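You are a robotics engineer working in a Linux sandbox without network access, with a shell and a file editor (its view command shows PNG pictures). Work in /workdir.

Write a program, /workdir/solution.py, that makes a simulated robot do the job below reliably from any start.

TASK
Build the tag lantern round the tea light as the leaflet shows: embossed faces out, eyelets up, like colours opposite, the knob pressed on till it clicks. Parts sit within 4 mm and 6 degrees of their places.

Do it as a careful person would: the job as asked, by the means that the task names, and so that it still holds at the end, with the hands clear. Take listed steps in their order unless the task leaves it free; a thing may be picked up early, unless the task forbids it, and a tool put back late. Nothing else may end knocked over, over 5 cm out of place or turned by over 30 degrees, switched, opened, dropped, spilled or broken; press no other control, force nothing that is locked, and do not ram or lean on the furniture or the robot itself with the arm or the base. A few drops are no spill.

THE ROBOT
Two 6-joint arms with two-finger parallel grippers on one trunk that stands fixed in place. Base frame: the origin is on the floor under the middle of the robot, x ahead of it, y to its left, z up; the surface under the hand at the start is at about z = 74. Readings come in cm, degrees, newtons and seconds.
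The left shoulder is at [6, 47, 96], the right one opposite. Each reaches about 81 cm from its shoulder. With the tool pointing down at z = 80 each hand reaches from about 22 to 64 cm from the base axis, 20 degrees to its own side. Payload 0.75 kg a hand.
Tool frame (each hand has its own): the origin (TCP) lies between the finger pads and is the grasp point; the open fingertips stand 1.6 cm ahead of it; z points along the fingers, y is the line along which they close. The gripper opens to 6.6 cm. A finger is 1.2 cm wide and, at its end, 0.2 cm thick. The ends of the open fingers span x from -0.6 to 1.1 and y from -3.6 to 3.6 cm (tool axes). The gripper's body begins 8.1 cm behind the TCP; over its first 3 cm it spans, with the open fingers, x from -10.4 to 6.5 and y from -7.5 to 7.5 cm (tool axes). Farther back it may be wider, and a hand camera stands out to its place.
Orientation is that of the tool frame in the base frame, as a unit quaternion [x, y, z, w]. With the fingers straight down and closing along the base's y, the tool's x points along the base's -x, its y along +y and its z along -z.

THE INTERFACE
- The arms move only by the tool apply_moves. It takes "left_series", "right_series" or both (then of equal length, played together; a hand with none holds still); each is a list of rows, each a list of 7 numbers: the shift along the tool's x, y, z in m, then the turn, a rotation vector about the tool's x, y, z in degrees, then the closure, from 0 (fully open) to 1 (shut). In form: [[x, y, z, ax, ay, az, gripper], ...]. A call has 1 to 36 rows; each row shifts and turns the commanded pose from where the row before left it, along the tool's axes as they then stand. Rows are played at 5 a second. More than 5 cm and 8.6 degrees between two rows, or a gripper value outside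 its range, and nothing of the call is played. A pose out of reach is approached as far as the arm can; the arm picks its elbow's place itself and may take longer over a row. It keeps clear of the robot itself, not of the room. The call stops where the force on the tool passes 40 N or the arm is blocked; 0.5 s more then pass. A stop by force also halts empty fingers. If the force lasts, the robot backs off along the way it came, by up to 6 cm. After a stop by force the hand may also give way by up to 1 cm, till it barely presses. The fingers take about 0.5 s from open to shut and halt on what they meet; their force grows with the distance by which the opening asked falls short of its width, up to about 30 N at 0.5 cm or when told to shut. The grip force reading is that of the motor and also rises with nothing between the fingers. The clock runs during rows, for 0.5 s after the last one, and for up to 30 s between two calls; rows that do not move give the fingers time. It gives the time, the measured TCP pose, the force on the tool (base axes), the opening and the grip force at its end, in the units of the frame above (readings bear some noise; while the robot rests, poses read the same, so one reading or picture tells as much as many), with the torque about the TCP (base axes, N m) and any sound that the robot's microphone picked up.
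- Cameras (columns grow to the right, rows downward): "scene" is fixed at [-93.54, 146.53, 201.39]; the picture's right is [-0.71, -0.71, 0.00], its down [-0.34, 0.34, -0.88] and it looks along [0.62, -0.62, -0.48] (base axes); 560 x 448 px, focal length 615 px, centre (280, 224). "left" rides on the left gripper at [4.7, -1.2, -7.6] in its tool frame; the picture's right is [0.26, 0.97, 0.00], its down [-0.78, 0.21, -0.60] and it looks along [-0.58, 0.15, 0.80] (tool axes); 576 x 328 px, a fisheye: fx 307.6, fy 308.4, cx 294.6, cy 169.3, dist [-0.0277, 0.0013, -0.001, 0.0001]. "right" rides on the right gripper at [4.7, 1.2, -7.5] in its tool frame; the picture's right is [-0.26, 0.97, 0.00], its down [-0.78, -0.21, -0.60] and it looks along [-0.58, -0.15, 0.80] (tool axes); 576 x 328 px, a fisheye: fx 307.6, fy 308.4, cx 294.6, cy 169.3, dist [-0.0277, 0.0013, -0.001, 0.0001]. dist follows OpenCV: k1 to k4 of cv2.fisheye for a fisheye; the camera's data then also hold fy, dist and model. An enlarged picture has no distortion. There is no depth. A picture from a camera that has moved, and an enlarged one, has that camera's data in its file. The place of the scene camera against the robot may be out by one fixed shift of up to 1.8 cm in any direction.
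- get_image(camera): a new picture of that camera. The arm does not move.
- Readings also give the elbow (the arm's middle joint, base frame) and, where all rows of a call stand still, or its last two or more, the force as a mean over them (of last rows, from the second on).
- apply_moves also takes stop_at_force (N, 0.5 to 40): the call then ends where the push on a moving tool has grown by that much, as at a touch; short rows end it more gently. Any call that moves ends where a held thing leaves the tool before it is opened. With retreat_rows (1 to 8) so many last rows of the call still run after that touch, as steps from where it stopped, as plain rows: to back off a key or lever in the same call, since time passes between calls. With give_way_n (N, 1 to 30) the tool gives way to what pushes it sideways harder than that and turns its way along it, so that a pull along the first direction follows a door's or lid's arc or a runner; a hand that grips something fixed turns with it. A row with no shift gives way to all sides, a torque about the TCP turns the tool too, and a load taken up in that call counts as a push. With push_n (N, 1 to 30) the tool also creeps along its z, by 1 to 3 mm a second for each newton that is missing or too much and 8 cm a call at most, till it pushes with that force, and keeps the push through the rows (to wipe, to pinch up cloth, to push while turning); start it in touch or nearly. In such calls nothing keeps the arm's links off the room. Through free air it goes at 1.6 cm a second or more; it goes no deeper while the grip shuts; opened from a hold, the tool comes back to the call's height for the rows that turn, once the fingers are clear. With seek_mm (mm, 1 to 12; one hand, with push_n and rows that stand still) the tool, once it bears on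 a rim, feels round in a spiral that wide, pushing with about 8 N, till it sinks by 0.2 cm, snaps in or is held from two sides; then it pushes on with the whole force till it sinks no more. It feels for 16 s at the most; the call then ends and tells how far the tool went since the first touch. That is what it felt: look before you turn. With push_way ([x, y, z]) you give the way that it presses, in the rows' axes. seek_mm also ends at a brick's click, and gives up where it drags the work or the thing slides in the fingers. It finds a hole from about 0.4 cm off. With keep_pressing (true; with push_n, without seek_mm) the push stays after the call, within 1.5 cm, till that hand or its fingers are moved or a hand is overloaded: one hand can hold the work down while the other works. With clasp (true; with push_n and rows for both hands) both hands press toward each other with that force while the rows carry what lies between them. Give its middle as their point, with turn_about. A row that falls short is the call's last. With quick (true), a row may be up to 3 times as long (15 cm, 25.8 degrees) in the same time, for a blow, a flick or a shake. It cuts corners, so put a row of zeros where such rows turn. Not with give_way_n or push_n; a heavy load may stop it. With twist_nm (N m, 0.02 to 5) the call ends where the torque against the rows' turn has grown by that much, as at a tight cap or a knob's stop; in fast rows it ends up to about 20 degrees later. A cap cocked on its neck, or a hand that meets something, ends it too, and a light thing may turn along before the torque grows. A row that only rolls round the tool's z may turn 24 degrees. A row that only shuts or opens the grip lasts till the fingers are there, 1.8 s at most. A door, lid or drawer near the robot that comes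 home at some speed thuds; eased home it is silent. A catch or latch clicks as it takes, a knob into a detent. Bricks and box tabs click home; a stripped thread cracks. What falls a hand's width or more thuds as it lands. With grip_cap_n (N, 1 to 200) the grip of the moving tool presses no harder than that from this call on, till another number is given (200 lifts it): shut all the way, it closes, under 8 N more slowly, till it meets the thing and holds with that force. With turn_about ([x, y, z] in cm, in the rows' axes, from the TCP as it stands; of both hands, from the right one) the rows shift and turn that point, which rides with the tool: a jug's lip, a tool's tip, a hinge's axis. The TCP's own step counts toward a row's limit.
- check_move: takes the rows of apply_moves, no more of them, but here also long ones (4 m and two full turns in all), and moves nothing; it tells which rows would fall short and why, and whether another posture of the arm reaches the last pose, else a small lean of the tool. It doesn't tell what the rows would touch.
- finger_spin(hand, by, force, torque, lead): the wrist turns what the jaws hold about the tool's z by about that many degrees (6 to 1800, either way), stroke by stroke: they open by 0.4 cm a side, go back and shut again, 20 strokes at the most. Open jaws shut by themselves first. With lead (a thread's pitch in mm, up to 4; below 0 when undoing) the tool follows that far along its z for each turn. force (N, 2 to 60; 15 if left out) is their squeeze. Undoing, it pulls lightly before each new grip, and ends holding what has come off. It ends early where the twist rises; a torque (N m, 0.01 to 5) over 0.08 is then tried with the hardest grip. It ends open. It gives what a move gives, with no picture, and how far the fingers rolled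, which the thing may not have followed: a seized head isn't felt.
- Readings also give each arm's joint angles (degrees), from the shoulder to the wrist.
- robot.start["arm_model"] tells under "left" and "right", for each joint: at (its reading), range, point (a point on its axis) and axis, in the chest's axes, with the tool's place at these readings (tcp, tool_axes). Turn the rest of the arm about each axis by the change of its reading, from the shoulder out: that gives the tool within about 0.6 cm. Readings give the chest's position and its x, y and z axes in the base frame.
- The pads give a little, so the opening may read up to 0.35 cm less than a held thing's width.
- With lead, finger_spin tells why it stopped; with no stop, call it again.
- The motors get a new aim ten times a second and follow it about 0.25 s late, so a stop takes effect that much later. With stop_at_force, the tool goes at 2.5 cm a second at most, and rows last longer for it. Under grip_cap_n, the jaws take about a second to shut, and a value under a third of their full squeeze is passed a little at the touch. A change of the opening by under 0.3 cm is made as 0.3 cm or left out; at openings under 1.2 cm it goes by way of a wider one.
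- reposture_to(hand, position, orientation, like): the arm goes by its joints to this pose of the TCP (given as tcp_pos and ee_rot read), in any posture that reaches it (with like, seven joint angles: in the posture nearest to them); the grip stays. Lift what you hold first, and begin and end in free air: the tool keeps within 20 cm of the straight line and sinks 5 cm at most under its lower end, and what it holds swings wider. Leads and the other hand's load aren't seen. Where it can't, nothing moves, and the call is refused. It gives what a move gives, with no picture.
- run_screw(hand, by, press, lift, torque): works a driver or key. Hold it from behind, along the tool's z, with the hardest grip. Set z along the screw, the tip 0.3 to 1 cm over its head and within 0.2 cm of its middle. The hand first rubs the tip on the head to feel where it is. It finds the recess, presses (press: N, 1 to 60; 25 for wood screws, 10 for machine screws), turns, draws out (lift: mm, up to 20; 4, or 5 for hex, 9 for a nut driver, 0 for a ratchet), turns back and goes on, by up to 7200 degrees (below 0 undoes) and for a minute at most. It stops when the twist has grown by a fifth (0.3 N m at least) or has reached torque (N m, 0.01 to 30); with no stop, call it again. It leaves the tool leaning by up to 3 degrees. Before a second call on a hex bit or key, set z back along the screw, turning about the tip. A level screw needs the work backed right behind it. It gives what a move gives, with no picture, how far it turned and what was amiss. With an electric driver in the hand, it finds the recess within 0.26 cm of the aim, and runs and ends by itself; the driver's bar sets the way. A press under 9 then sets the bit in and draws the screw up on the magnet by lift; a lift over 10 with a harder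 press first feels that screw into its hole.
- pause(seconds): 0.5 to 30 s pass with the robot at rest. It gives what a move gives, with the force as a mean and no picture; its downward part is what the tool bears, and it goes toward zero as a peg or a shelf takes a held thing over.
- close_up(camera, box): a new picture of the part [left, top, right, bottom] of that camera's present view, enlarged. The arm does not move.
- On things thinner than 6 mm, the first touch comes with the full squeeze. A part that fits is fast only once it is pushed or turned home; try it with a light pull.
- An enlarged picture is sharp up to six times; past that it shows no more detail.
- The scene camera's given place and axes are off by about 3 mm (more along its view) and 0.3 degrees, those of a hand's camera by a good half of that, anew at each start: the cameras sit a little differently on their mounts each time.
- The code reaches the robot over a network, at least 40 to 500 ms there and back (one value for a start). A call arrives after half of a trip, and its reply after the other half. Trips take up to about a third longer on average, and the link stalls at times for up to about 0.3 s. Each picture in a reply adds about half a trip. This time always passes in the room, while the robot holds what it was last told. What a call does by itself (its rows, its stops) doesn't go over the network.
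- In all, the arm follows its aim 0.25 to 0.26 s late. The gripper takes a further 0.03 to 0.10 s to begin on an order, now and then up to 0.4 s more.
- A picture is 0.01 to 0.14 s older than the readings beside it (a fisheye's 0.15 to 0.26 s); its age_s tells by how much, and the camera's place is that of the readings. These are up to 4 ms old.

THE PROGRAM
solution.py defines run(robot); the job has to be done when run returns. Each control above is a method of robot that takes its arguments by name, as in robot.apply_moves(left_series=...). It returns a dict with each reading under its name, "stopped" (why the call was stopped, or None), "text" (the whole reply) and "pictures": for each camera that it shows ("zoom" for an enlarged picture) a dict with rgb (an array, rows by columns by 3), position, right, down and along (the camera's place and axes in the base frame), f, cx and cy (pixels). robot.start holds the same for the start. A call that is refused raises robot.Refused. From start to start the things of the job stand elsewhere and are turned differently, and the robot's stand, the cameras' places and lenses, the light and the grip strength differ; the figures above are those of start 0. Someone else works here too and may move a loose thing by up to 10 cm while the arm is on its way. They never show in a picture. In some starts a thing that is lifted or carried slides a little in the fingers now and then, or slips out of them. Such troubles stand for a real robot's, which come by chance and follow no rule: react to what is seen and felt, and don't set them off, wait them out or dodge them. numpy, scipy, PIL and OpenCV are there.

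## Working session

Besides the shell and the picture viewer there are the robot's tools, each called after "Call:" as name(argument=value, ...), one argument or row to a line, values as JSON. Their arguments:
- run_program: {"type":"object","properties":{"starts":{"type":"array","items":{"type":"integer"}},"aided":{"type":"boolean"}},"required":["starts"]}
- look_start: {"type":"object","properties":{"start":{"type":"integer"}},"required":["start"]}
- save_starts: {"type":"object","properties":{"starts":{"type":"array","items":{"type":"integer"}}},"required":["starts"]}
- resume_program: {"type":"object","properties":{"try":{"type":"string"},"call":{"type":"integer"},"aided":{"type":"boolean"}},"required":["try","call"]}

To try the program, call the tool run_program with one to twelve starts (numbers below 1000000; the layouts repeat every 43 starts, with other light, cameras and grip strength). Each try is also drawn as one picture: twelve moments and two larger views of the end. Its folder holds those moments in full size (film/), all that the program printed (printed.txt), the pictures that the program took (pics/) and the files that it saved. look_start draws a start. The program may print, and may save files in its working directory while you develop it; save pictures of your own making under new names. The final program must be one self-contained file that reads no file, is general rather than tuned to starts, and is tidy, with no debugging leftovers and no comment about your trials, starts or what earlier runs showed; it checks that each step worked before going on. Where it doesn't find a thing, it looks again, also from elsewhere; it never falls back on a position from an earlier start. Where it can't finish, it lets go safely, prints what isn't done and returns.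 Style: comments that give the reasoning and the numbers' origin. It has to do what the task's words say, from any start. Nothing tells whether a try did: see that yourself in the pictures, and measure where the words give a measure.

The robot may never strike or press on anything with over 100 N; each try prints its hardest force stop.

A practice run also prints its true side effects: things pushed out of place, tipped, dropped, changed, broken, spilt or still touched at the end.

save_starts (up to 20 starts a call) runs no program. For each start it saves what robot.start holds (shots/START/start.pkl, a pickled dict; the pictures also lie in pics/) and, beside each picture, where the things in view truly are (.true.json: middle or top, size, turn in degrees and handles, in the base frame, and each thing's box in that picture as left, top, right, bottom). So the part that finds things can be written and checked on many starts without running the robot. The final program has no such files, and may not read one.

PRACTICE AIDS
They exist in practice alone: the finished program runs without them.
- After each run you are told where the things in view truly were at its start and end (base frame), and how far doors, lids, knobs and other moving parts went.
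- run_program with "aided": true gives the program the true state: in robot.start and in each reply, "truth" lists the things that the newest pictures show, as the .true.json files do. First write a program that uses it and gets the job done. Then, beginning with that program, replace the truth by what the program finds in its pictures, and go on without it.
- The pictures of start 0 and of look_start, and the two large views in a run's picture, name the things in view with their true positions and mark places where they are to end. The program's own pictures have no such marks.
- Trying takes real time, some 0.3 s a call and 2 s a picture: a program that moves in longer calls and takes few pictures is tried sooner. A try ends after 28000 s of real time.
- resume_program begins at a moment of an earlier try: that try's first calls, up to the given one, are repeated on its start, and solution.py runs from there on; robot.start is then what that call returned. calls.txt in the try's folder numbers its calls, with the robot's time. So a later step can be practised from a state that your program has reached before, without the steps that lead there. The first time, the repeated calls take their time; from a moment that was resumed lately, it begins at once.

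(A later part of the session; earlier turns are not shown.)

```bash
cd /workdir && cat src/p60_job.py
```

```text
# ======================================================================================
# Grips and seats. A grip is the tool's pose in the part's frame.
# ======================================================================================

def tips(at, toward, lean, roll=0.0):
    """The tool's pose with the middle between the fingers' ends at a point."""
    return tool(at, toward, lean, roll) @ pose([-np.mean(FINGER_END[0]), 0, -FINGER_END[2]])


def low_tips(at, toward, lean):
    """The same with the fingers' lower corners at that point's height."""
    return tips(at + np.ptp(FINGER_END[0]) / 2 * np.sin(lean * RAD) * UP, toward, lean)


def foot_grips():
    """One finger in the recess, the other against a side or, if need be, a corner."""
    for side, lean, way in itertools.product(range(0, 360, 45), (0, 15, 30, 40), (90, -90)):
        outside = 5.0 if side % 90 == 0 else 7.0
        middle = heading(side) * (outside + 1.9) / 2 - (RECESS_DEPTH - 0.05) * UP
        yield (lean / 40) ** 2 + (side % 90 > 0), low_tips(middle, side + way, lean), outside - 1.9


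def tea_light_grips():
    for toward, lean in itertools.product(range(0, 360, 20), (0, 15, 30, 45)):
        yield abs(lean - 15) / 40, low_tips(1.05 * UP, toward, lean), 3.8


def post_grips():
    """The more the hand leans, the lower it must grip for its camera to see the post's lower end."""
    for toward, (lean, height) in itertools.product(range(0, 360, 90), ((10, 8.5), (20, 6.2), (30, 4.7), (40, 3.7))):
        yield abs(lean - 20) / 40, tool(height * UP, toward, lean), 1.6


def tag_grips():
    """By the faces, near the top, so that the fingers end between the posts."""
    for toward, lean, roll in itertools.product((90, -90), (0, 10, 20, 30), (0, 180)):
        if lean or not roll:
            yield lean / 30, tips((TAG_HEIGHT - 2.3) * UP + heading(toward) * lean / 40, toward, lean, roll), 0.2


def frame_grips():
    """Across one of the four bars."""
    for side, lean, way in itertools.product(range(0, 360, 90), (0, 15, 30, 40), (90, -90)):
        middle = 3.35 * heading(side) + heading(side + way) * lean / 60 + 0.25 * UP
        yield abs(lean - 15) / 50, low_tips(middle, side + way, lean), 2.3


def roof_grips():
    """By the cupola."""
    for toward, lean in itertools.product(range(0, 360, 90), (0, 10, 20, 30, 40)):
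        yield lean / 50, low_tips(2.2 * UP, toward, lean), 2.85


def knob_grips(leans=(0, 10, 20, 30)):
    """Across the ball, square to its axis; the fingers end 0.5 cm past its middle."""
    for toward, lean in itertools.product(range(0, 360, 30), leans):
        yield abs(wrap(lean, 180)) / 30, tips(0.2 * UP, toward, lean) @ pose([0, 0, 0.5]), 2.0


def resting(shape, R, spot):
    """The pose of a shape that is turned by R and lies on the ground with its middle over a spot."""
    middle, corners = R @ (shape.low + shape.high) / 2, shape.corners @ R.T
    return pose(spot - np.r_[middle[:2], corners[:, 2].min()], R)


def any_lean(grips, leans):
    """Grips at any of these leans, all at the same cost."""
    return lambda: ((0, *rest) for _, *rest in grips(leans))


# For laying a part down anew: its grips, and the tilts at which it may be let go, with their costs.
TURNING = {KNOB: (any_lean(knob_grips, range(-170, 181, 10)), {0: 0, 10: 0.5, 90: 5, 100: 5.5}),
           POST: (post_grips, {0: 0}), TEA_LIGHT: (tea_light_grips, {0: 0}),
           FRAME: (frame_grips, {0: 0}), ROOF: (roof_grips, {0: 0})}


def entering(seat, low, height, inset=0.0, tilt=0.0):
    """A part's pose on the way to its seat. Its point `low` is `height` above its place and drawn
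    `inset` toward the middle, and the part is tilted so that this point goes in first."""
    outward = np.sign(low) * [1, 1, 0]
    return seat @ pose(low - inset * outward + height * UP, turn(np.cross(UP, outward) * tilt)) @ pose(-low)


def splayed(post, tag):
    """Poses of a post that leans away from a tag by all of its play, which is about 2.3 degrees."""
    away = bearing(post[:3, 3] - tag[:3, 3])
    return [pose(post[:3, 3], turn(2.3 * heading(away + 90 + aside)) @ post[:3, :3]) for aside in (-25, 0, 25)]


def spun(T, step):
    return [T @ upright((0, 0, 0), yaw) for yaw in range(0, 360, step)]


def in_view(arm, points):
    local = apply(inverse(arm.camera.world), points)
    pixels = project(arm.lens, local)
    return points[(local[:, 2] > 1) & ((pixels > 6) & (pixels < HAND_PICTURE - 6)).all(1)]


def outline(*bodies):
    return np.vstack([apply(body.world, body.shape.dots) for body in bodies])


def open_for(width):
    """Fingers that come at a part leave it 0.9 cm on either side."""
    return round(min(width + 1.8, 6.5), 1)


def stand_off(part, grip, opening):
    """How far behind a grip the open fingers are well clear of the part, though 1 cm out."""
    hand = make_hand(opening)
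    return next((back for back in (6, 8, 10) if gap_between(hand, grip @ pose([0, 0, -back]), part.shape, np.eye(4)) > 1.6), 11)


# ======================================================================================
# Handling: taking a part, measuring it over its seat, letting go.
# ======================================================================================

class Hands(Survey):
    def __init__(self, robot):
        super().__init__(robot)
        self.built, self.seats = [self.foot], {}
        self.worker = self.right  # the arm that last reached for something

    @property
    def landmarks(self):
        """What gives the lantern's place best: tags mirror their surroundings, and hide the tea light."""
        return [body for body in self.built if body.shape in (FOOT, POST, FRAME, ROOF)]

    def free_arms(self, usual):
        """The arms that may go on with a part: the one that holds it, or else both, the usual one first."""
        return [self.worker] if self.worker.held else [usual, self.other(usual)]

    def plan(self, arm, part, grips, seats, rise, without=()):
        """The grip, its width and the seat that suit best, or None. `seats` gives (cost, pose)
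        pairs for a grip, and the part must come from `rise` above its seat."""
        obstacles = self.obstacles(arm, [part, *without])

        def options():
            for cost, grip, width in [(0, inverse(arm.pads.T @ part.T), arm.reading("opening"))] if arm.held else grips:
                T, opening, shut = part.world @ grip, open_for(width), round(width, 1)
                taking = [] if arm.held else [(T, opening), (shifted(T, 4 * UP), shut),
                                              (T @ pose([0, 0, -stand_off(part, grip, opening)]), opening)]
                if taking and (T[2, 2] > -0.3 or not self.choose(arm, [(0, taking, True)], obstacles)):
                    continue
                for more, seat in seats(grip):
                    T, loose = seat @ grip, round(min(width + 1.2, 6.5), 1)
                    if T[2, 2] < -0.3:
                        leaving = [(T, loose), (T @ pose([0, 0, -5]), loose), (shifted(T, rise * UP), shut)]
                        yield cost + more, taking + leaving, grip, width, seat

        return self.choose(arm, options(), obstacles)

    def take(self, arm, part, grip, width):
        """Comes at a part along the fingers, looking twice on the way, and shuts them on it."""
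        self.worker = arm
        arm.grip(open_for(width))
        far = stand_off(part, grip, open_for(width))
        # A tag hardly shows edge-on, so the first look at it is from before its face.
        aside = 4.0 * part.world[:3, 0] * (part.name == "tag")
        self.travel(arm, shifted(part.world @ grip @ pose([0, 0, -far]), aside))
        on_board = part.parent is not None and part.parent.name == "board"
        views, free = [], [part, part.parent] if on_board else [part]
        part.doubt = np.array([0.05, 0.05, 0.02, 0.7, 0.7, 1.5] if on_board else [0.3, 0.3, 0.15, 2, 2, 3])
        for way, enough in (((far, far - 3.5), 0.35), ((0,), 0.2)):
            for view in views:  # so short a move is read to about 0.5 mm, which joins the views
                view.camera.parent.attach(arm.hand)
                view.camera.parent.doubt = np.array([0.05, 0.05, 0.05, 0.2, 0.2, 0.2])
            views.append(self.picture(arm, in_view(arm, outline(part)), 1.2))
            fit = Fit(views, [part], free + [view.camera.parent for view in views])
            fit.run() if len(views) == 1 else fit.search(0.3).polish()
            if Fit(views[-1:], [part], free).support()[0] < enough:
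                raise Lost(part)
            arm.correct(arm.hand.T)
            arm.line(*[part.world @ grip @ pose([0, 0, -back]) for back in way])
        arm.settle(part.world @ grip, 0.1)
        if not width - 0.5 < arm.grip(0) < width + 0.35:
            raise Lost(part)
        arm.hold(part, grip)

    def lift(self, arm):
        """Straight up, until the part is clear of its holder, in which it may rub."""
        part, obstacles = arm.held, self.obstacles(arm)
        rise = next((up for up in range(3, 14) if self.room([(part.shape, shifted(part.world, up * UP))], obstacles) > 0.5), 4)
        arm.line(shifted(arm.pose(), rise * UP), step=0.8, free=False)
        arm.line(shifted(arm.pose(), UP))

    def let_go(self, arm):
        arm.release()
        arm.grip(min(arm.reading("opening") + 1.3, 6.5))
        arm.line(arm.pose() @ pose([0, 0, -5]), step=1.0)

    def back_off(self, arm):
        """Out of whatever the hand was doing: upward with what it holds, else back along the open fingers."""
        if not arm.held:
            arm.grip(min(arm.reading("opening") + 1.5, 6.5))
        for _ in range(5):
            T = shifted(arm.pose(), 3 * UP) if arm.held else arm.pose() @ pose([0, 0, -4])
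            if self.room(arm.bodies(), self.obstacles(arm)) > 2 or arm.posture(T) is None:
                return
            arm.line(T, step=0.8, free=False)

    def spare_spots(self, arm, part, radius, shun):
        """Free places to lay a part down, flat for 4 cm round, near it and at the arm's easiest reach.
        A hand needs 13 cm to work round the lantern, and round whatever else is to be shunned."""
        disc = Shape().solid(round_stack((radius + 1, 0.3), (radius + 1, 3), sides=12), edges=False)
        obstacles, spots = self.obstacles(arm, [part]), []
        for x, y in itertools.product(np.arange(self.table_front + radius + 4, 60, 3), range(-47, 44, 3)):
            heights = {self.ground(point) for point in circle(min(radius + 1, 4), 0, (x, y), 8)}
            spot = np.array([x, y, max(heights)])
            if len(heights) == 1 and self.room([(disc, pose(spot))], obstacles, 0.1) > 0.1:
                crowding = sum(max(0, 13 + radius + 4 * (body is self.foot) - np.linalg.norm((spot - body.at)[:2]))
                               for body in (self.foot, *shun))
                reach = abs(np.linalg.norm((spot - arm.shoulder)[:2]) - 42)
                spots.append((np.linalg.norm(spot - part.at) / 3 + reach + 3 * crowding, spot))
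        return [spot for _, spot in sorted(spots, key=lambda rated: rated[0])[:8]]

    def lay_anew(self, user, part, shun=()):
        """Lays a part where and how the arm that is to use it takes it more easily: upright if it will
        stand so, else lying with its lower end away from the shoulder, since a hand leans best that way."""
        if part.name == "tag":
            return self.regrip_tag(user, part)
        grips, tilts = TURNING[part.shape]
        if part.shape is KNOB and not self.worker.held:  # it is round, so any grip whose closing line is level will do
            part.T = pose(part.at, turn([0, 0, bearing(part.T[:3, 2])]) @ turn([0, tilt_of(part.T), 0]))
        size = part.shape.high - part.shape.low
        spots = {tilt: self.spare_spots(user, part, np.linalg.norm(size if tilt else size[:2]) / 2, shun) for tilt in tilts}

        def seats(grip):
            level = turn([0, 0, 90 - bearing(grip[:3, 1])])
            for (tilt, cost), yaw, way in itertools.product(tilts.items(), range(0, 360, 30), (1, -1)):
                R = turn([0, 0, yaw]) @ turn([0, way * tilt, 0]) @ level
                for rank, spot in enumerate(spots[tilt] if tilt or way > 0 else []):
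                    astray = abs(wrap(bearing(-R[:, 2]) - bearing(spot - user.shoulder))) * (tilt > 45)
                    yield cost + astray / 20 + rank / 20, resting(part.shape, R, spot)

        for arm in self.free_arms(user):
            plan = self.plan(arm, part, grips(), seats, 3)
            if plan:
                break
        else:
            raise Trouble(f"no grip on the {part.name} is free and within reach")
        grip, width, seat = plan
        self.park(self.other(arm))
        if not arm.held:
            self.take(arm, part, grip, width)
            self.lift(arm)
        self.set_down(arm, seat)
        self.let_go(arm)
        if tilt_of(seat) < 1:
            part.T = upright([*part.at[:2], seat[2, 3]], yaw_of(part.T))
        elif not self.inspect(arm, part, part.middle[:2]):
            raise Lost(part)

    def regrip_tag(self, arm, tag):
        """A tag won't stand alone. If the grip on it is awkward it is set on its edge, where it leans on
        the loosened fingers while they turn upright along it, and shut again."""
        if not arm.held:
            raise Trouble("no grip on the tag is free and within reach")
        old = inverse(arm.pads.T @ tag.T)
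        new = min((grip for cost, grip, _ in tag_grips() if cost == 0), key=lambda grip: np.linalg.norm(grip - old))
        seats = [(rank / 20, upright(spot, yaw)) for rank, spot in enumerate(self.spare_spots(arm, tag, 4, []))
                 for yaw in range(0, 360, 20)]
        plans = [(cost, [(shifted(seat @ grip, up * UP), 1.2) for grip in (old, new) for up in (0, 3)], seat) for cost, seat in seats]
        seat, = self.choose(arm, plans, self.obstacles(arm)) or [None]
        if seat is None:
            raise Trouble("there is no place to take the tag anew")
        self.park(self.other(arm))
        self.set_down(arm, seat)
        arm.release()
        arm.grip(0.7)
        arm.line(seat @ new, step=0.4)
        if arm.grip(0) < 0.05:
            raise Lost(tag)
        arm.hold(tag, new)
        arm.line(shifted(arm.pose(), 3 * UP))

    def set_down(self, arm, seat):
        """Brings the held part to rest on the ground; the last 2.5 mm are the arm's doubt of its height."""
        self.travel(arm, arm.carrying(shifted(seat, 3 * UP)))
        arm.line(arm.carrying(shifted(seat, 0.4 * UP)), step=0.6)
        arm.line(arm.carrying(shifted(seat, -0.25 * UP)), step=0.25, free=False)

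    def put_down(self, arm):
        """Sets a held part down just as it is held, on a free spot if there's a way to one."""
        part = arm.held
        if part is None:
            return
        for spot in self.spare_spots(arm, part, np.linalg.norm(part.shape.high - part.shape.low) / 2, []):
            with contextlib.suppress(Trouble):
                if arm.held:
                    self.set_down(arm, resting(part.shape, part.world[:3, :3], spot))
                break
        self.let_go(arm)

    def pictures(self, arm, focus):
        """Two enlarged pictures: the focus with what surrounds it, and the focus alone."""
        wide = outline(*self.built, *[arm.held for arm in (self.left, self.right) if arm.held])
        wide = np.vstack([focus, wide[np.linalg.norm(wide - focus.mean(0), axis=1) < 9]])
        return [self.picture(arm, points) for points in (in_view(arm, wide), in_view(arm, focus)) if len(points) > 1]

    def watch(self, arm, focus, slant, azimuths, stations):
        """Sends the other hand to look at the focus, out of the way of this one's `stations`.
        From 20 cm, some 8 cm show between its fingers; the roof is wider."""
        other = self.other(arm)
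        extra = [body for T in stations for body in arm.bodies(arm.reach(T))]
        sight = [(body.shape, body.world) for body in self.things if body is not self.foot] + arm.bodies()[:2]
        distance = 24 if arm.held.shape is ROOF else 20
        self.travel(other, self.viewpoint(other, focus, distance, slant, azimuths, extra, sight))

    def side_views(self, other, focus):
        """Pictures by the watching hand, laid on the lantern, which a touch may have shifted a little."""
        views, foot = self.pictures(other, focus), self.foot
        foot.doubt = np.array([0.3, 0.3, 0, 0, 0, 1.2])
        free = [foot, other.hand] + [body for body in (self.frame, self.roof) if body in self.built]
        start, tries = [body.T for body in free], []
        for scale in (1.3, 3, 0.7, 5):
            Fit(views, self.landmarks, free[:2]).search(scale).run()
            tries.append((Fit(views, self.landmarks, free).polish().support()[0], [body.T for body in free]))
            put(free, start)
            if tries[-1][0] > 0.65:
                break
        share, poses = max(tries, key=lambda tried: tried[0])
        if share < 0.45:
            raise Lost(foot)
        put(free, poses)
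        other.correct(other.hand.T)
        return views

    def measure(self, arm, base, focus, pushed=False):
        """Finds the held part against the `base` that is to take it, in the pictures of both hands.

        Posts stand all but straight, unless the part may have `pushed` them aside."""
        held, other, loose = arm.held, self.other(arm), [body for body in base if body is not self.foot]
        put(self.seats, self.seats.values())
        side, own = self.side_views(other, focus), self.pictures(arm, focus)
        views, both = own + side, self.landmarks + [held]
        start = arm.hand.T, arm.pads.T
        for scale in (1, 3):  # the wider search is for a part that has slid in the fingers
            arm.hand.T, arm.pads.T = start
            Fit(own, [held], [arm.pads]).search(scale).search(0.3).polish()
            Fit(views, both, [arm.hand]).search(1.6).search(0.4)
            Fit(views, [held], [arm.pads]).search(0.7 * scale).polish()
            for body in loose:
                if pushed or body.shape is not POST:
                    starts = [self.seats[body], *splayed(self.seats[body], inverse(self.foot.world) @ held.world) * pushed]
                    best_of(body, starts, lambda: Fit(views, [body], [body]).search(2).search(1).polish().support()[0])
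            fit = Fit(views, both, [arm.pads, arm.hand, other.hand] + loose).polish((6, 4, 3, 3))
            if fit.support(held)[0] > 0.45:
                arm.correct(arm.hand.T)
                return fit
        arm.hand.T, arm.pads.T = start
        raise Lost(held)

    def find_in_hand(self, arm):
        """The held part has swung in the fingers. The other hand looks at it from the side, and
        every pivot about the line on which they close is tried."""
        part, other = arm.held, self.other(arm)
        middle = np.array([0.3, 0, 0.8])  # of the pads
        pivots = [pose(middle, turn([0, angle, 0])) @ pose(-middle) for angle in range(-60, 61, 10)]
        points = np.vstack([apply(arm.pose() @ pivot @ part.T, part.shape.dots) for pivot in pivots[3:10:3]])[::5]
        sight = [(body.shape, body.world) for body in self.things if body is not part]
        azimuths = bearing(arm.pose()[:3, 1]) + np.array([20, -20, 160, -160])
        self.travel(other, self.viewpoint(other, points, 26, 65, azimuths, sight=sight))
        views = [self.picture(hand, in_view(hand, points), 1.5) for hand in (arm, other)]
        start, tries = other.hand.T, []
        for pivot in pivots:
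            arm.pads.T, other.hand.T = pivot, start
            share, count = Fit(views, [part], [arm.pads, other.hand]).search(2.5).run().support()
            tries.append((share * ramp(count, 20, 80), arm.pads.T))
        arm.pads.T, other.hand.T = max(tries, key=lambda tried: tried[0])[1], start

    def line_up(self, arm, goal, points, within):
        """Hovers 3 mm over a pose of the held part, so that a dip of the shoulder alone would bring
        its `points` there `within` so many cm along its x and y. Elbow and wrist stick and then jump
        by 1 or 2 mm: it takes some tries, and while the part goes in they had better rest."""
        grip, middle = arm.pads.T @ arm.held.T, points.mean(0)
        z, point = apply(goal, middle)[2], apply(grip, middle)
        aim = arm.dipped(arm.reach(arm.carrying(goal)), point, z + 0.3)
        rested = False
        for attempt in range(24):
            joints = arm.joints()
            miss = apply(inverse(goal) @ arm.pose(arm.dipped(joints, point, z)) @ grip, points) - points
            high_enough = 0.1 < apply(arm.pose(), point)[2] - z < 0.6
            good = high_enough and (np.abs(miss[:, :2]) < np.add(within, 0.003 * attempt)).all()
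            if good and rested:
                break
            rested = good
            arm.follow([joints if good else np.r_[aim[0], joints[1], aim[2:]] if high_enough else aim])

    def dip(self, arm, depth):
        """Lowers the held part by the shoulder alone."""
        point = (arm.pads.T @ arm.held.T)[:3, 3]
        joints = arm.joints()
        arm.follow([arm.dipped(joints, point, arm.held.at[2] - depth * part) for part in (0.25, 0.5, 0.75, 1)], free=False)
```

```bash
cd /workdir && cat src/p70_build.py src/p80_run.py
```

```text
# ======================================================================================
# Building the lantern.
# ======================================================================================

# How a part goes in. `low` are its points that enter first and `depth` is how far they go below the
# rim; it counts as in once it is within `slack` of that. The other hand watches at `slant` from the
# vertical. Afterwards the part has `play` (cm and degrees, as a body's doubt) in its seat.
Joint = collections.namedtuple("Joint", "grips low depth slack slant play")
TAG_JOINT = Joint(tag_grips, box_corners((0,), (-2.7, 2.7), (0,)), POST_LENGTH - SOCKET_DEPTH, 0.45, 55,
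                  (0.04, 0.06, 0.02, 0.4, 0.3, 0.5))
JOINTS = {
    TEA_LIGHT: Joint(tea_light_grips, circle(1.9, 0, sides=4), RECESS_DEPTH, 0.33, 60, (0.05, 0.05, 0.02, 0.3, 0.3, 0)),
    POST: Joint(post_grips, square(0.8, 0), SOCKET_DEPTH, 0.7, 58, (0.02, 0.02, 0.02, 0.5, 0.5, 0.7)),
    PINK_TAG: TAG_JOINT,
    TEAL_TAG: TAG_JOINT,
    FRAME: Joint(frame_grips, np.array(CORNERS), PIN_LENGTH, 0.35, 70, (0.15, 0.15, 0.03, 0.3, 0.3, 1.0)),
    ROOF: Joint(roof_grips, square(2.1, -SPIGOT_DEPTH), SPIGOT_DEPTH, 0.4, 70, (0.15, 0.15, 0.03, 0.3, 0.3, 1.5)),
    KNOB: Joint(knob_grips, np.array([[0, 0, -1.1]]), PIN_LENGTH, 0.4, 75, (0.03, 0.03, 0.1, 0.5, 0.5, 0)),
}

# These go in by one corner: drawn in, it finds the hole even when 2 mm off, and pushed to the wall
# it guides the rest. Waypoints are (that corner's height over the rim, inset, tilt).
FUNNELS = {
    TEA_LIGHT: [(0.3, 0.15, 10), (-0.18, 0.15, 10), (-0.2, -0.1, 10), (-0.45, -0.1, 2), (-0.7, 0, 0)],
    POST: [(0.3, 0.25, 8), (-0.25, 0.25, 8), (-0.3, -0.1, 8), (-0.6, -0.12, 5), (-1.1, -0.12, 1), (-1.9, -0.1, 0)],
    ROOF: [(0.3, 0.25, 4), (-0.2, 0.25, 4), (-0.25, -0.1, 4), (-0.6, -0.1, 1), (-1.25, 0, 0)],
}


def clear_height(part):
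    """How far over its seat a part is 1.1 cm clear of the rim, or for a tag, of the posts' pins."""
    return JOINTS[part.shape].depth + 1.1 + PIN_LENGTH * (part.name == "tag")


class Builder(Hands):
    def build(self):
        self.survey()
        self.bring_foot_near()
        self.set_tea_light()
        self.set_posts()
        self.set_tags()
        self.set_frame()
        self.set_roof()
        self.set_knob()

    def undone(self):
        needed = collections.Counter({"tea light": 1, "post": 4, "tag": 4, "frame": 1, "roof": 1, "knob": 1})
        missing = needed - collections.Counter(part.name for part in self.built)
        return [f"{name} ({count} to go)" for name, count in missing.items()] + ["the knob's click"]

    def clear_hands(self):
        """Parks both hands; what one still holds is first laid down on a free spot."""
        for arm in sorted((self.right, self.left), key=lambda arm: arm.held is None):
            for step in (self.put_down, self.park):
                try:
                    step(arm)
                except Trouble as trouble:
                    print(f"Clearing the {arm.side} hand: {trouble}.")

    def building_place(self, without=()):
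        """Where both arms reach every side of the lantern: near the table's front, a little to the
        right, since the right arm must stand upright over the tags. The way there must be free."""
        foot = self.foot
        others = [body for body in self.things if body not in (foot, *without)]
        front = max(35.0, self.table_front + 6)
        places = [foot.T] + [upright((front + dx, y, foot.at[2]), yaw_of(foot.T) + wrap(yaw - yaw_of(foot.T), 90))
                             for dx, y, yaw in itertools.product((0, 2, 4, 7, 10), range(-8, 5), (-5, 10, 25))]

        def cost(T):
            x = max(T[0, 3], front)
            return (((x - front) / 2.5) ** 2 + ((T[1, 3] + 6 + 0.4 * (x - 35)) / 3) ** 2
                    + (wrap(yaw_of(T) - 10, 90) / 15) ** 2 - 0.7 * (T is foot.T))

        return next((T for T in sorted(places, key=cost) if self.foot_can_slide(T, others)), foot.T)

    def foot_can_slide(self, goal, others):
        """Whether the foot passes these things with 1 cm to spare, or as much as it has now."""
        others = [(body.shape, body.world) for body in others]
        need = min(1.0, self.room([(FOOT, self.foot.T)], others, -9) - 0.1)
        return all(self.room([(FOOT, between(self.foot.T, goal, part))], others, need) >= need for part in np.linspace(1, 0.1, 10))

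    def clear_site(self):
        """Lays aside the loose parts that keep the foot more than 1.5 cm from its best place."""
        loose = {self.roof: self.right, self.tea_light: self.left, self.frame: self.left}
        best = self.building_place(loose)

        def is_aside(part):
            return not self.worker.held and self.foot_can_slide(best, [part])

        for part, arm in loose.items():
            if np.linalg.norm(difference(self.building_place(), best)[:2]) > 1.5 and not is_aside(part):
                if self.knob not in self.things:  # nothing may be laid on it
                    with contextlib.suppress(Trouble):
                        self.find(self.right, self.knob)
                self.keep_trying(arm, part, lambda: is_aside(part) or self.lay_anew(arm, part, [Body(best)]))

    def bring_foot_near(self):
        foot = self.foot
        for _ in range(5):
            self.clear_site()
            goal = self.building_place()
            if goal is foot.T:
                return
            seats = [(4 * (1 - part), between(foot.T, goal, part)) for part in (1, 0.5)]
            for arm in (self.right, self.left):
                plan = self.plan(arm, foot, foot_grips(), lambda _: seats, 4)
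                if plan:
                    break
            else:
                return
            grip, width, seat = plan
            self.park(self.other(arm))
            try:
                self.take(arm, foot, grip, width)
                arm.line(seat @ grip, step=1.0, free=False)
                self.let_go(arm)
            except Trouble as trouble:
                print(f"foot: {trouble}; looking again")
                arm.release()
                self.back_off(arm)
            self.find_lantern(arm)

    def find_lantern(self, arm):
        """Looks where the foot now stands, with all that is built on it; it always lies flat on the table."""
        foot, look = self.foot, LOOKS[FOOT]
        believed = foot.T = upright([*foot.at[:2], TABLE_Z + FOOT_HEIGHT], yaw_of(foot.T))
        foot.doubt = np.array([1.0, 1.0, 0, 0, 0, 6])
        height = outline(*self.built)[:, 2].max() - foot.at[2]
        round_about = [(make_blocks(((-13, 13), (-13, 13), (-3, height))), believed)]
        for swing in (0, 30, -30):
            azimuth = bearing(foot.at - arm.shoulder) + swing
            self.travel(arm, self.viewpoint(arm, outline(foot), 27 + height / 2, 42, [azimuth], round_about))
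            overview = self.overview(arm)
            score = patches([overview], look.test, look.width, [look.height])
            for place in [foot.at[:2]] + peaks(score * (np.linalg.norm(GRID - foot.at[:2], axis=-1) < 16), 2):
                view, tries = self.picture(arm, outline(*self.built) + [*(place - foot.at[:2]), 0], 3), []
                for yaw in (0, 15, -15, 30, -30, 45):
                    foot.T = upright([*place, believed[2, 3]], yaw_of(believed) + yaw)
                    tries.append((Fit([view], self.landmarks, [foot]).search(1.3).run().support()[0], foot.T))
                foot.T, hand = max(tries, key=lambda tried: tried[0])[1], arm.hand.T
                share, count = Fit([view], self.landmarks, [foot, arm.hand]).run().support()
                if share * ramp(count, 20, 60) > ENOUGH_SUPPORT:
                    foot.T = foot.T @ upright((0, 0, 0), -90 * round(wrap(yaw_of(foot.T) - yaw_of(believed)) / 90))
                    return
                foot.T, arm.hand.T = believed, hand
        raise Lost(foot)

    def set_tea_light(self):
        self.fit(self.left, self.tea_light, self.foot, spun(pose(-RECESS_DEPTH * UP), 20), [self.foot])

    def set_posts(self):
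        """The far sockets come first, so that no post stands in the hand's way."""
        shoulder = self.left.shoulder
        sockets = sorted(CORNERS, key=lambda corner: -np.linalg.norm(apply(self.foot.T, corner) - shoulder))
        for corner in sockets:
            seats = spun(pose(corner - SOCKET_DEPTH * UP), 90)
            # Posts that were stood aside go first. One that is far off may suit only a nearer socket.
            spare = sorted((post for post in self.posts if post not in self.built),
                           key=lambda post: (post.parent is not None, post.at[1]))
            post = next((post for post in spare if self.plan_fitting(self.left, post, self.foot, seats)), spare[0])
            self.fit(self.left, post, self.foot, seats, [self.foot])

    def set_tags(self):
        """Pink first, as in the leaflet. The second of a colour goes opposite the first."""
        sides = [0, 90, 180, 270]
        for kind in (PINK_TAG, TEAL_TAG):
            allowed = sides
            pair = [tag for tag in self.tags if tag.shape is kind]
            for tag in sorted(pair, key=lambda tag: -np.linalg.norm(tag.at - self.right.shoulder)):
                if tag not in self.built:
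                    self.fit(self.right, tag, self.foot, [upright(PITCH * heading(side), side) for side in allowed], self.posts)
                side = round(yaw_of(tag.T) / 90) % 4 * 90
                sides, allowed = [other for other in sides if other != side], [(side + 180) % 360]

    def set_frame(self):
        self.fit(self.left, self.frame, self.foot, spun(pose((POST_LENGTH - SOCKET_DEPTH) * UP), 90), self.posts)

    def set_roof(self):
        self.fit(self.right, self.roof, self.frame, spun(pose(FRAME_HEIGHT * UP), 90), [self.frame])

    def set_knob(self):
        self.forget(self.knob)  # with the tags gone, it shows better which end has the hole
        self.fit(self.right, self.knob, self.roof, spun(pose((CUPOLA_TOP + 1.1) * UP), 30), [self.roof])
        for _ in range(5):
            if self.link.clicked:
                return
            try:
                self.press_knob(self.right)
            except Trouble as trouble:
                print(f"knob: {trouble}; trying again")
                self.back_off(self.right)
        if not self.link.clicked:
            raise Trouble("the knob is on its pin but has not clicked")

    def press_knob(self, arm):
        """With the shut fingertips, since between them it would slide at about the 15 N that it needs.
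        The push grows by some 1.5 N a step, until the click or well short of the robot's 40 N limit."""
        knob, top = self.knob, apply(self.knob.world, 1.1 * UP)
        toward = min(range(-180, 180, 30), key=lambda way: abs(wrap(way - bearing(top - arm.shoulder))))
        self.park(self.other(arm))
        self.travel(arm, tips(top + 3.5 * UP, toward, 0))
        arm.grip(0)
        for height in (1.0, 0.4):
            fit = Fit(self.pictures(arm, outline(knob)), self.landmarks + [knob], [arm.hand]).search(2).run()
            if fit.support(self.roof)[0] < 0.4:
                raise Lost(self.roof)
            arm.correct(arm.hand.T)
            arm.line(tips(top + height * UP, toward, 0))
        arm.settle(tips(top + 0.4 * UP, toward, 0), 0.12)
        arm.line(tips(top - 0.2 * UP, toward, 0), step=0.3, free=False)
        joints = arm.joints()
        for depth in np.arange(0.8, 6.5, 0.3):
            stopped = arm.bear_down(joints, depth)["stopped"]
            slid = np.linalg.norm(difference(arm.pose(), arm.pose(joints))[:2]) > 0.5
            if self.link.clicked or stopped or slid or arm.reading("contact_force")[2] > 33:
                break
        arm.bear_down(arm.joints(), 0)
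        arm.line(shifted(arm.pose(), 4 * UP), step=0.8, free=False)

    def fit(self, arm, part, parent, seats, base):
        """Brings a part to one of its `seats`, which are given in the frame of the `parent`."""
        self.keep_trying(arm, part, lambda: self.place(arm, part, parent, seats, base))

    def keep_trying(self, arm, part, step):
        """Repeats a step with a part, which lies on this arm's side, until it tells that it has worked."""
        trouble, self.stale = None, []
        for _ in range(12):
            try:
                if trouble:
                    self.recover(part, trouble)
                trouble = None
                if part not in self.things:
                    self.find(arm, part)
                if step():
                    return
            except Trouble as new:
                print(f"{part.name}: {new}; trying again")
                trouble = new
        raise Trouble(f"the {part.name} could not be put in its place")

    def place(self, usual, part, parent, seats, base):
        """One go at it, from wherever the part is, and by the other arm if the usual one can't;
        tells whether the part then sits in its seat."""
        joint, self.link.clicked = JOINTS[part.shape], False
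        arms = self.free_arms(usual)
        for arm in arms:
            plan = self.plan_fitting(arm, part, parent, seats)
            if plan:
                break
        else:
            self.make_way(arms[0], part, parent, seats)
            return False
        grip, width, chosen = plan
        seat = Body(inverse(parent.world) @ chosen, parent=parent)
        self.park(self.other(arm))
        if not arm.held:
            self.take(arm, part, grip, width)
            self.lift(arm)
        self.insert(arm, joint, seat, [body for body in base if np.linalg.norm((body.at - seat.at)[:2]) < 5])
        self.let_go(arm)
        part.attach(parent)
        if not (self.link.clicked or self.confirm(arm, part, seat)):
            return False
        part.T, part.doubt, self.seats[part] = seat.T, np.array(joint.play, float), seat.T
        self.built.append(part)
        return True

    def plan_fitting(self, arm, part, parent, seats, without=()):
        offers = [(0, parent.world @ seat) for seat in seats]
        return self.plan(arm, part, JOINTS[part.shape].grips(), lambda _: offers, clear_height(part) + 1.6, without)

    def make_way(self, arm, part, parent, seats):
        """No grip suits both ends of the way. If spare posts are in the hand's way they are stood
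        aside, so that the leaflet's order is kept; else the part itself is laid anew."""
        spare = [post for post in self.posts if post in self.things and post not in self.built + [part]]
        for count in range(1, 0 if arm.held else 4):
            for posts in itertools.combinations(spare, count):
                if self.plan_fitting(arm, part, parent, seats, posts):
                    return self.lay_anew(self.left, posts[0], [part] + [post for post in spare if post is not posts[0]])
        self.lay_anew(arm, part)

    def recover(self, part, trouble):
        """Backs off, lays down what is held in vain, and looks for whatever was lost."""
        lost, arm = trouble.part if isinstance(trouble, Lost) else None, self.worker
        if isinstance(trouble, Slipped):
            self.link.call("pause", seconds=3)  # it may still roll
        self.stale.append(self.last_look)
        self.park(self.other(arm))
        self.back_off(arm)
        if arm.held is not part:
            self.put_down(arm)
        if lost is self.foot:
            self.park(arm)
            self.find_lantern(self.other(arm))
        elif lost and lost is arm.held:
            self.find_in_hand(arm)
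        elif lost in self.things:
            self.forget(lost)
            self.find(arm, lost)

    def aim(self, seat, base):
        """The seat's pose; posts lean a little in their sockets, and what goes on them must follow their tops."""
        posts = [post for post in base if post.shape is POST]
        if not posts:
            return seat.world
        tops = np.array([apply(post.T, POST_LENGTH * UP)[:2] for post in posts]) @ [1, 1j]
        sockets = np.array([PITCH * np.sign(post.T[:2, 3]) for post in posts]) @ [1, 1j]
        shift, yaw = tops.mean() - sockets.mean(), np.angle(np.vdot(sockets - sockets.mean(), tops - tops.mean()))
        return self.foot.world @ pose(seat.T[:3, 3] + [shift.real, shift.imag, 0], turn([0, 0, yaw / RAD]) @ seat.T[:3, :3])

    def insert(self, arm, joint, seat, base):
        """Measures the held part over its seat and puts it in; after a miss it lifts it and measures anew."""
        part = arm.held
        focus = self.focus(part, seat, joint)
        clear = clear_height(part)

        def station(height):
            return arm.carrying(self.aim(seat, base) @ pose(height * UP))

        self.travel(arm, station(clear + 1.3))
        arm.line(station(clear))
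        # The watching hand must see what the other can't: a tag's face and edge, and along the line that closes on the knob.
        azimuths = {"tag": yaw_of(seat.world) + np.array([45, 135, -45, -135]),
                    "knob": bearing(station(0)[:3, 1]) + np.array([0, 180])}.get(part.name)
        stations = [station(height) for height in (0, joint.depth, clear + 3)]
        self.watch(arm, focus, joint.slant, azimuths, stations)
        for misses in range(8):
            if azimuths is None and misses in (2, 4, 6):  # a view measures poorly along its own line, so try another
                with contextlib.suppress(Trouble):
                    last = bearing(seat.at - self.other(arm).camera.at)
                    self.watch(arm, focus, joint.slant, [last - 35, last + 35], stations)
            self.measure(arm, base, focus)
            try:
                if self.enter(arm, joint, seat, base, focus, misses):
                    return
            except Slipped:
                return  # it may have dropped right in; the pictures will tell
            arm.line(shifted(arm.pose(), (clear - 0.5 - self.height(part, seat)) * UP), step=0.4, free=False)
        raise Trouble(f"the {part.name} won't go in")

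    def height(self, part, seat):
        return part.at[2] - seat.at[2]

    def enter(self, arm, joint, seat, base, focus, misses):
        """One try at the last centimetres; tells whether the part went down into its seat."""
        if arm.held.shape in FUNNELS:
            return self.ease_in(arm, joint, seat, base, focus, misses)
        return (self.slide_in if arm.held.name == "tag" else self.lower_on)(arm, joint, seat, base, focus)

    def ease_in(self, arm, joint, seat, base, focus, misses):
        """The corner toward the shoulder goes in first: that tilt brings the wrist nearer. The joints'
        friction may swallow the push to the wall, so that grows by 0.7 mm with each miss."""
        part, more = arm.held, 0.07 * min(misses, 3)
        low = min(joint.low.round(6), key=lambda point: np.linalg.norm(apply(seat.world, point) - arm.shoulder))

        def stations():
            return [arm.carrying(entering(seat.world, low, joint.depth + over, inset - more * (inset < 0), tilt))
                    for over, inset, tilt in FUNNELS[part.shape]]

        arm.line(stations()[0])
        self.measure(arm, base, focus)
        arm.settle(stations()[0], 0.05, point=apply(arm.pads.T @ part.T, low))
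        arm.line(*stations()[1:], step=0.25, free=False)
        return self.height(part, seat) < joint.slack

    def pass_rim(self, arm, joint, seat, base, focus, within, depth):
        """Lines the part up over the rim, measures it again from there, and dips it `depth` deep."""
        def rim():
            return self.aim(seat, base) @ pose(joint.depth * UP)

        arm.line(arm.carrying(shifted(rim(), max(0.4, self.height(arm.held, seat) - joint.depth - 0.5) * UP)))
        arm.line(arm.carrying(shifted(rim(), 0.3 * UP)), free=False)
        self.measure(arm, base, focus)
        self.line_up(arm, rim(), joint.low, within)
        self.dip(arm, self.height(arm.held, seat) - joint.depth + depth)
        short = self.height(arm.held, seat) - joint.depth + depth
        if depth / 2 < short < depth - 0.15:
            self.dip(arm, short + 0.3)  # 3 mm more, or 2 N: it follows if only the shoulder's friction held it back
        return joint.depth - self.height(arm.held, seat) > depth / 2

    def slide_in(self, arm, joint, seat, base, focus):
        """A tag has 0.6 mm to spare across its grooves and 1 mm along, and is checked twice on its way.
        With a corner on a post it would swing in the fingers, which shows right after the dip. Beside a
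        groove it can still go down by splaying the posts, and would wedge 1 cm over the foot; 7 cm in,
        such posts stand 5 mm too far apart at the top, and still have play in their sockets."""
        tag = arm.held

        def runs_true():
            self.measure(arm, base, focus, pushed=True)
            tops = np.array([apply(inverse(tag.world) @ post.world, (POST_LENGTH - 1) * UP)[:2] for post in base])
            return tilt_of(tag.world) < 4 and np.abs(tops[:, 0]).max() < 0.22 and np.ptp(tops[:, 1]) < 2 * PITCH + 0.27

        if not (self.pass_rim(arm, joint, seat, base, focus, (0.035, 0.08), 0.8) and runs_true()):
            return False
        arm.creep(*[arm.carrying(seat.world @ pose((joint.depth - deep) * UP)) for deep in (1.6, 2.4, 3.3, 4.4, 5.6, 7)])
        if not runs_true():
            return False
        arm.line(arm.carrying(seat.world @ pose(0.1 * UP)), step=0.4, free=False)
        return self.height(tag, seat) < joint.slack + 0.2

    def lower_on(self, arm, joint, seat, base, focus):
        """The pins' cones find the frame's holes from 2.5 mm off, the knob's from 1.3 mm. A part that
        comes to rest on a tip is nudged a few times, too lightly to shift the lantern."""
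        part = arm.held
        self.pass_rim(arm, joint, seat, base, focus, (0.05, 0.05), 0.5)
        for _ in range(5):
            if self.height(part, seat) < joint.depth - 0.25:
                arm.line(arm.carrying(self.aim(seat, base) @ pose(-0.15 * UP)), step=0.25, free=False)
                break
            arm.line(arm.carrying(self.aim(seat, base) @ pose((joint.depth - 0.4) * UP)), free=False)
        return self.height(part, seat) < joint.slack or self.link.clicked

    def focus(self, part, seat, joint):
        """Points round the rim that the part must pass."""
        rim = joint.low[0, 2] + joint.depth
        wide = {"tag": (0.8, 3.9), "frame": (3.9, 3.9), "roof": (4.0, 4.0), "tea light": (2.2, 2.2)}.get(part.name, (1.4, 1.4))
        return apply(seat.world, box_corners(*[np.linspace(-half, half, int(half) + 2) for half in wide], (rim + 0.05, rim + 2.2)))

    def confirm(self, arm, part, seat):
        """Whether the part, let go, sits in its seat: that explains the pictures as well as any pose
        near by, or else the best pose is within 3 mm and 4 degrees of it."""
        other, points, shares = self.other(arm), outline(part), []
        views = self.side_views(other, points) + self.pictures(arm, points)
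        Fit(views, self.landmarks, [arm.hand]).run()
        for T, doubt in ((seat.T, JOINTS[part.shape].play), (part.T, (0.25, 0.25, 0.25, 2.5, 2.5, 2.5))):
            part.T, part.doubt = T, np.array(doubt, float)
            Fit(views, [part], [part]).run()
            shares.append(Fit(views, self.landmarks + [part], [part, arm.hand, other.hand]).polish().support(part)[0])
        if max(shares) < 0.35:
            raise Lost(part)
        # Of a tag in its grooves only the top shows well, and that but to 6 mm. One that has
        # missed a groove is 9 mm aside (half a post and half a tag), or wedged 1 cm too high.
        is_tag = part.name == "tag"
        top = pose(TAG_HEIGHT * UP * is_tag)
        miss = inverse(seat.world @ top) @ part.world @ top
        miss[2, 3] = max(miss[2, 3], 0)  # it can't have sunk into its seat
        askew = max(tilt_of(miss) * (not is_tag), abs(yaw_of(miss)) * (part.shape not in (TEA_LIGHT, KNOB)))
        return shares[0] > max(0.6, 0.95 * shares[1]) or (np.linalg.norm(miss[:3, 3]) < 0.3 + 0.35 * is_tag and askew < 4)


def run(robot):
    builder = Builder(robot)
    try:
        builder.build()
        print("The lantern is built.")
    except Trouble as trouble:
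        print(f"Stopped: {trouble}. Not done: {', '.join(builder.undone())}.")
    builder.clear_hands()
```

```bash
cd /workdir && cat dev/dev.py; ls runs | tail -30; df -h . | tail -1
```

```text
"""instrumentation for the src program"""
from load import *
import load, io, traceback, os
LOG=open('log.txt','w'); CALLS=open('moves.txt','w'); NC=[0]; T0=time.time(); TRUTH={}; NSAVE=[0]; SAVE=[True]
def log(*a): print('%4d %4.0fs'%(NC[0],time.time()-T0),*a,file=LOG,flush=True)
def save(name,ims,cols=None,sc=1.):
    if not SAVE[0]: return
    NSAVE[0]+=1; sheet(ims,cols or min(len(ims),4),sc,out='v%04d_%03d_%s.jpg'%(NC[0],NSAVE[0],name.replace(' ','')))
_call=Link.call
def call(self,control,**kw):
    NC[0]+=1; r=_call(self,control,**kw)
    for t in r.get('truth') or []:
        L=TRUTH.setdefault(t['name'],[]); L[:]=[u for u in L if ('post' in t['name'] or 'tag' in t['name']) and 'board' not in t['name'] and np.linalg.norm(np.subtract(u['centre'],t['centre']))>2]+[t]
    if 'time_s' in r:
        side='left' if 'left_series' in kw else 'right'
        print(NC[0],control,side,len(kw.get(side+'_series',[])),{k:v for k,v in kw.items() if 'series' not in k},'t',r['time_s'],r[side+'_tcp_pos'],'q',r[side+'_joint angles'],'F',r[side+'_contact_force'],'op',r[side+'_opening'],'STOP '+str(r['stopped']) if r['stopped'] else '',[l for l in r['text'].split('\n') if not l.startswith(('time_s','left_','right_','chest','truth','left joints allow','right joints allow'))],file=CALLS,flush=True)
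    return r
Link.call=call
MID={'foot':-1.1,'tea light':1.8,'frame':.5,'roof':1.575,'knob':0,'post':6.7,'tag':5.4}
def err(part):
    key={'post':'grooved','tag':'pierced','roof':'copper'}.get(part.name,part.name); c=apply(part.world,[0,0,MID[part.name]])
    ts=[t for n,L in TRUTH.items() if key in n for t in L]
    s='%s at %s yaw %.0f tilt %.1f'%(part.name,c,yaw_of(part.world),tilt_of(part.world))
    if not ts: return s
    t=min(ts,key=lambda t:np.linalg.norm(c-t['centre']))
    return s+' | err %s yaw %.0f true tilt %s'%(c-t['centre'],wrap(yaw_of(part.world)-t['yaw'],90),t['tilt'])
def after(cls,name):
    def deco(g):
        f=getattr(cls,name)
        def w(self,*a,**k):
            r=f(self,*a,**k); g(self,r,*a,**k); return r
        setattr(cls,name,w)
    return deco
LAST=[None]
@after(Fit,'polish')
def _(self,r,*a,**k): LAST[0]=self
def show(name,F=None,sc=1.):
    F=F or LAST[0]; save(name,[overlay(v,F.targets) for v in F.views],sc=sc)
@after(Survey,'examine')
def _(self,r,arm,part,place,*a): log('  examine',part.name,place,'share %.2f'%r[0]); save('ex_'+part.name,[overlay(r[1],[part])])
@after(Survey,'solve_offsets')
def _(self,r,s):
    if len(s)==6: log('offsets',self.left.offsets,self.right.offsets,'misfit %.1f'%r,err(self.foot))
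@after(Survey,'inspect')
def _(self,r,arm,part,place): log('inspect',r,np.array(LAST[0].support()),err(part)); show('in_'+part.name)
@after(Survey,'find_board')
def _(self,r,*a): log('board',[round(LAST[0].support(p)[0],2) for p in r],err(r[0]),err(r[-1])); show('board')
@after(Survey,'overlook')
def _(self,r,*a): save('over',[v.rgb[::-1,::-1,::-1].clip(0,255).astype('u1') for v in r])
SEAT=[None]
def before(cls,name):
    def deco(g):
        f=getattr(cls,name)
        def w(self,*a,**k):
            g(self,*a,**k); return f(self,*a,**k)
        setattr(cls,name,w)
    return deco
def grip_text(G):
    z=G[:3,2]; return 'lean %.0f toward %.0f x %s'%(np.arccos(np.clip(-z[2],-1,1))/RAD,bearing(z),G[:3,0])
@after(Hands,'plan')
def _(self,r,arm,part,*a):
    if r is None: log('plan NONE',part.name); dump(f'fail_{NC[0]}_plan',self); return
    log('plan',arm.side,part.name,'pick',grip_text(part.world@r[0]),'seat',grip_text(r[2]@r[0]),r[2][:3,3],'tilt',round(tilt_of(r[2])),'q',*[q.round() for q in (arm.posture(part.world@r[0]),arm.posture(r[2]@r[0])) if q is not None])
@before(Builder,'recover')
def _(self,part,trouble):
    log('!! RECOVER',part.name,repr(trouble),[f'{f.name}:{f.lineno}' for f in traceback.extract_tb(trouble.__traceback__) if f.name!='w'])
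    checkpoint(self,'rec%d'%NC[0])
    if isinstance(trouble,Lost): log('   support',np.array(LAST[0].support())); show('lost')
@after(Arm,'bear_down')
def _(self,r,j,d): log('  bear %.1f'%d,difference(self.pose(),self.pose(j)),'F',self.reading('contact_force'),self.reading('ft_torque'),r['stopped'] or '',[l for l in r['text'].split('\n') if 'heard' in l])
@after(Hands,'take')
def _(self,r,arm,part,*a): log('took',np.array(LAST[0].support()),'open',arm.reading('opening'),'F',arm.reading('contact_force'),err(part))
@before(Arm,'settle')
def _(self,T,within=0,*a,**k):
    if within==.1: show('take'); log('  at grip',np.array(LAST[0].support()),err(LAST[0].targets[0]))
@after(Arm,'settle')
def _(self,r,T,within=0,tries=0,point=(0,0,0)): log('  settled',(apply(self.pose(),point)-apply(T,point))*10,'mm')
@before(Builder,'insert')
def _(self,arm,joint,seat,base): SEAT[0]=(seat,base,joint,arm.held)
def rel(self):
    seat,base,joint,part=SEAT[0]; e=inverse(self.aim(seat,base))@part.world
    return 'rel %s %s'%(e[:3,3]-[0,0,joint.depth],turn_of(e).round(1))
@after(Hands,'measure')
def _(self,F,arm,base,*a,**k):
    log('  measure',rel(self),*(['grooves',np.array([apply(inverse(arm.held.world)@p.world,(POST_LENGTH-1)*UP)[:2] for p in base]).round(2).tolist()] if arm.held.name=='tag' else []),'own/side',*['%.2f/%d'%Fit(vs,[arm.held],[arm.pads]).support() for vs in ([v for v in F.views if v.camera is arm.camera],[v for v in F.views if v.camera is not arm.camera])],'sup',[round(F.support(b)[0],2) for b in F.targets],'pads',arm.pads.T[:3,3],turn_of(arm.pads.T).round(1),'tops',[(apply(b.T,POST_LENGTH*UP)[:2]-PITCH*np.sign(b.T[:2,3])).round(2).tolist() for b in base if b.shape is POST]); show('m_'+arm.held.name,F)
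@after(Arm,'line')
def _(self,r,*poses,**k):
    if k.get('free',True)==False: log('  touchy line miss',difference(self.pose(),poses[-1]),'F',self.reading('contact_force'))
@after(Builder,'confirm')
def _(self,r,arm,part,seat):
    e=inverse(seat.world)@part.world; log('confirm',r,e[:3,3],turn_of(e).round(1),np.array(LAST[0].support(part)),err(part)); show('c_'+part.name)
@after(Hands,'line_up')
def _(self,r,arm,goal,points,within):
    grip=arm.pads.T@arm.held.T; m=points.mean(0); z=apply(goal,m)[2]; pt=apply(grip,m)
    log('  lined up',((apply(inverse(goal)@arm.pose(arm.dipped(arm.joints(),pt,z))@grip,points)-points)[:,:2]*10).round(1).tolist(),rel(self))
@after(Hands,'dip')
def _(self,r,arm,d): log('  dipped',rel(self),'F',arm.reading('contact_force'))
@after(Hands,'side_views')
def _(self,r,*a): log('  side %.2f'%LAST[0].support()[0],err(self.foot))
KD=[]
@after(Arm,'play')
def _(self,r,*a,**k):
    q=self.joints(); c=self.kinematics.solve(self.command,q)
    if c is None or r['stopped']: return
    T,P,A=self.kinematics.chain(q); F=np.array(self.reading('contact_force')); M=np.array(self.reading('ft_torque'))
    KD.append(np.r_[self.side=='left',c-q,np.cross(A,(T[:3,3]-P)/100)@F+A@M])
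    if len(KD)%20==0: np.save('kd.npy',KD)
@after(Builder,'find_lantern')
def _(self,r,arm): log('foot',np.array(LAST[0].support()),err(self.foot))
@after(Builder,'building_place')
def _(self,r,*a): log('place',bool(a),r[:2,3],round(yaw_of(r)),r is self.foot.T)
@after(Builder,'fit')
def _(self,r,arm,part,*a): checkpoint(self,'%02d'%len(self.built))
SHAPES={k:v for k,v in vars(load).items() if isinstance(v,Shape)}
class P(pickle.Pickler):
    def persistent_id(self,o):
        if isinstance(o,Link): return 'link'
        if isinstance(o,Shape):
            for k,v in SHAPES.items():
                if v is o: return k
def checkpoint(cell,name):
    with open(f'cp_{name}.pkl','wb') as f: P(f).dump((NC[0],cell))
    log('== checkpoint',name)
def dump(name,cell,*extra):
    with open(f'{name}.pkl','wb') as f: P(f).dump(({k:v for k,v in cell.link.readings.items() if k not in('pictures','truth')},cell,extra))
def offline(path):
    class R: start={}
    link=Link(R)
    class U(pickle.Unpickler):
        def persistent_load(self,k): return link if k=='link' else SHAPES[k]
    link.readings,cell,extra=U(open(path,'rb')).load(); return cell,extra
def dump_on_trouble(cls,name):
    f=getattr(cls,name)
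    def w(self,*a,**k):
        try: return f(self,*a,**k)
        except Trouble as t:
            log('!!',name,t)
            try: dump(f'fail_{NC[0]}_{name}',self,[list(x) if hasattr(x,'__next__') else x for x in a],k)
            except Exception as e: log('no dump',e)
            raise
    setattr(cls,name,w)
for n in ('travel','viewpoint'): dump_on_trouble(Cell,n)
def restore(robot,path):
    link=Link(robot)
    class U(pickle.Unpickler):
        def persistent_load(self,k): return link if k=='link' else SHAPES[k]
    NC[0],cell=U(open(path,'rb')).load(); return cell

@after(Survey,'find_mount')
def _(self,r,arm): log('mount',arm.side,np.array(LAST[0].support()),(inverse(LAST[0].start[0])@arm.mount)[:3,3])
@after(Hands,'find_in_hand')
def _(self,r,arm):
    F=Fit(LAST[0].views,[arm.held],[arm.pads,self.other(arm).hand]); F.search(2).run(); log('in hand',np.array(F.support()),arm.pads.T[:3,3],turn_of(arm.pads.T).round(1),err(arm.held)); show('inhand',F)
@after(Survey,'look_again')
def _(self,r,arm,part): log('look again',r,np.array(LAST[0].support()),err(part)); show('again')
@after(Hands,'set_down')
def _(self,r,arm,seat): log('set down',err(arm.held),'F',arm.reading('contact_force'))
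036_start95
037_start109
037_start113
037_start114
037_start115
037_start133
037_start140
037_start146
037_start151
037_start158
037_start27
037_start88
037_start93
038_start101
038_start113
038_start114
038_start140
039_start101
039_start113
039_start114
039_start140
039_start182
039_start201
039_start50
039_start53
039_start69
039_start93
040_start101
040_start114
040_start140
/dev/vda        252G   13G   69G  16% /
```

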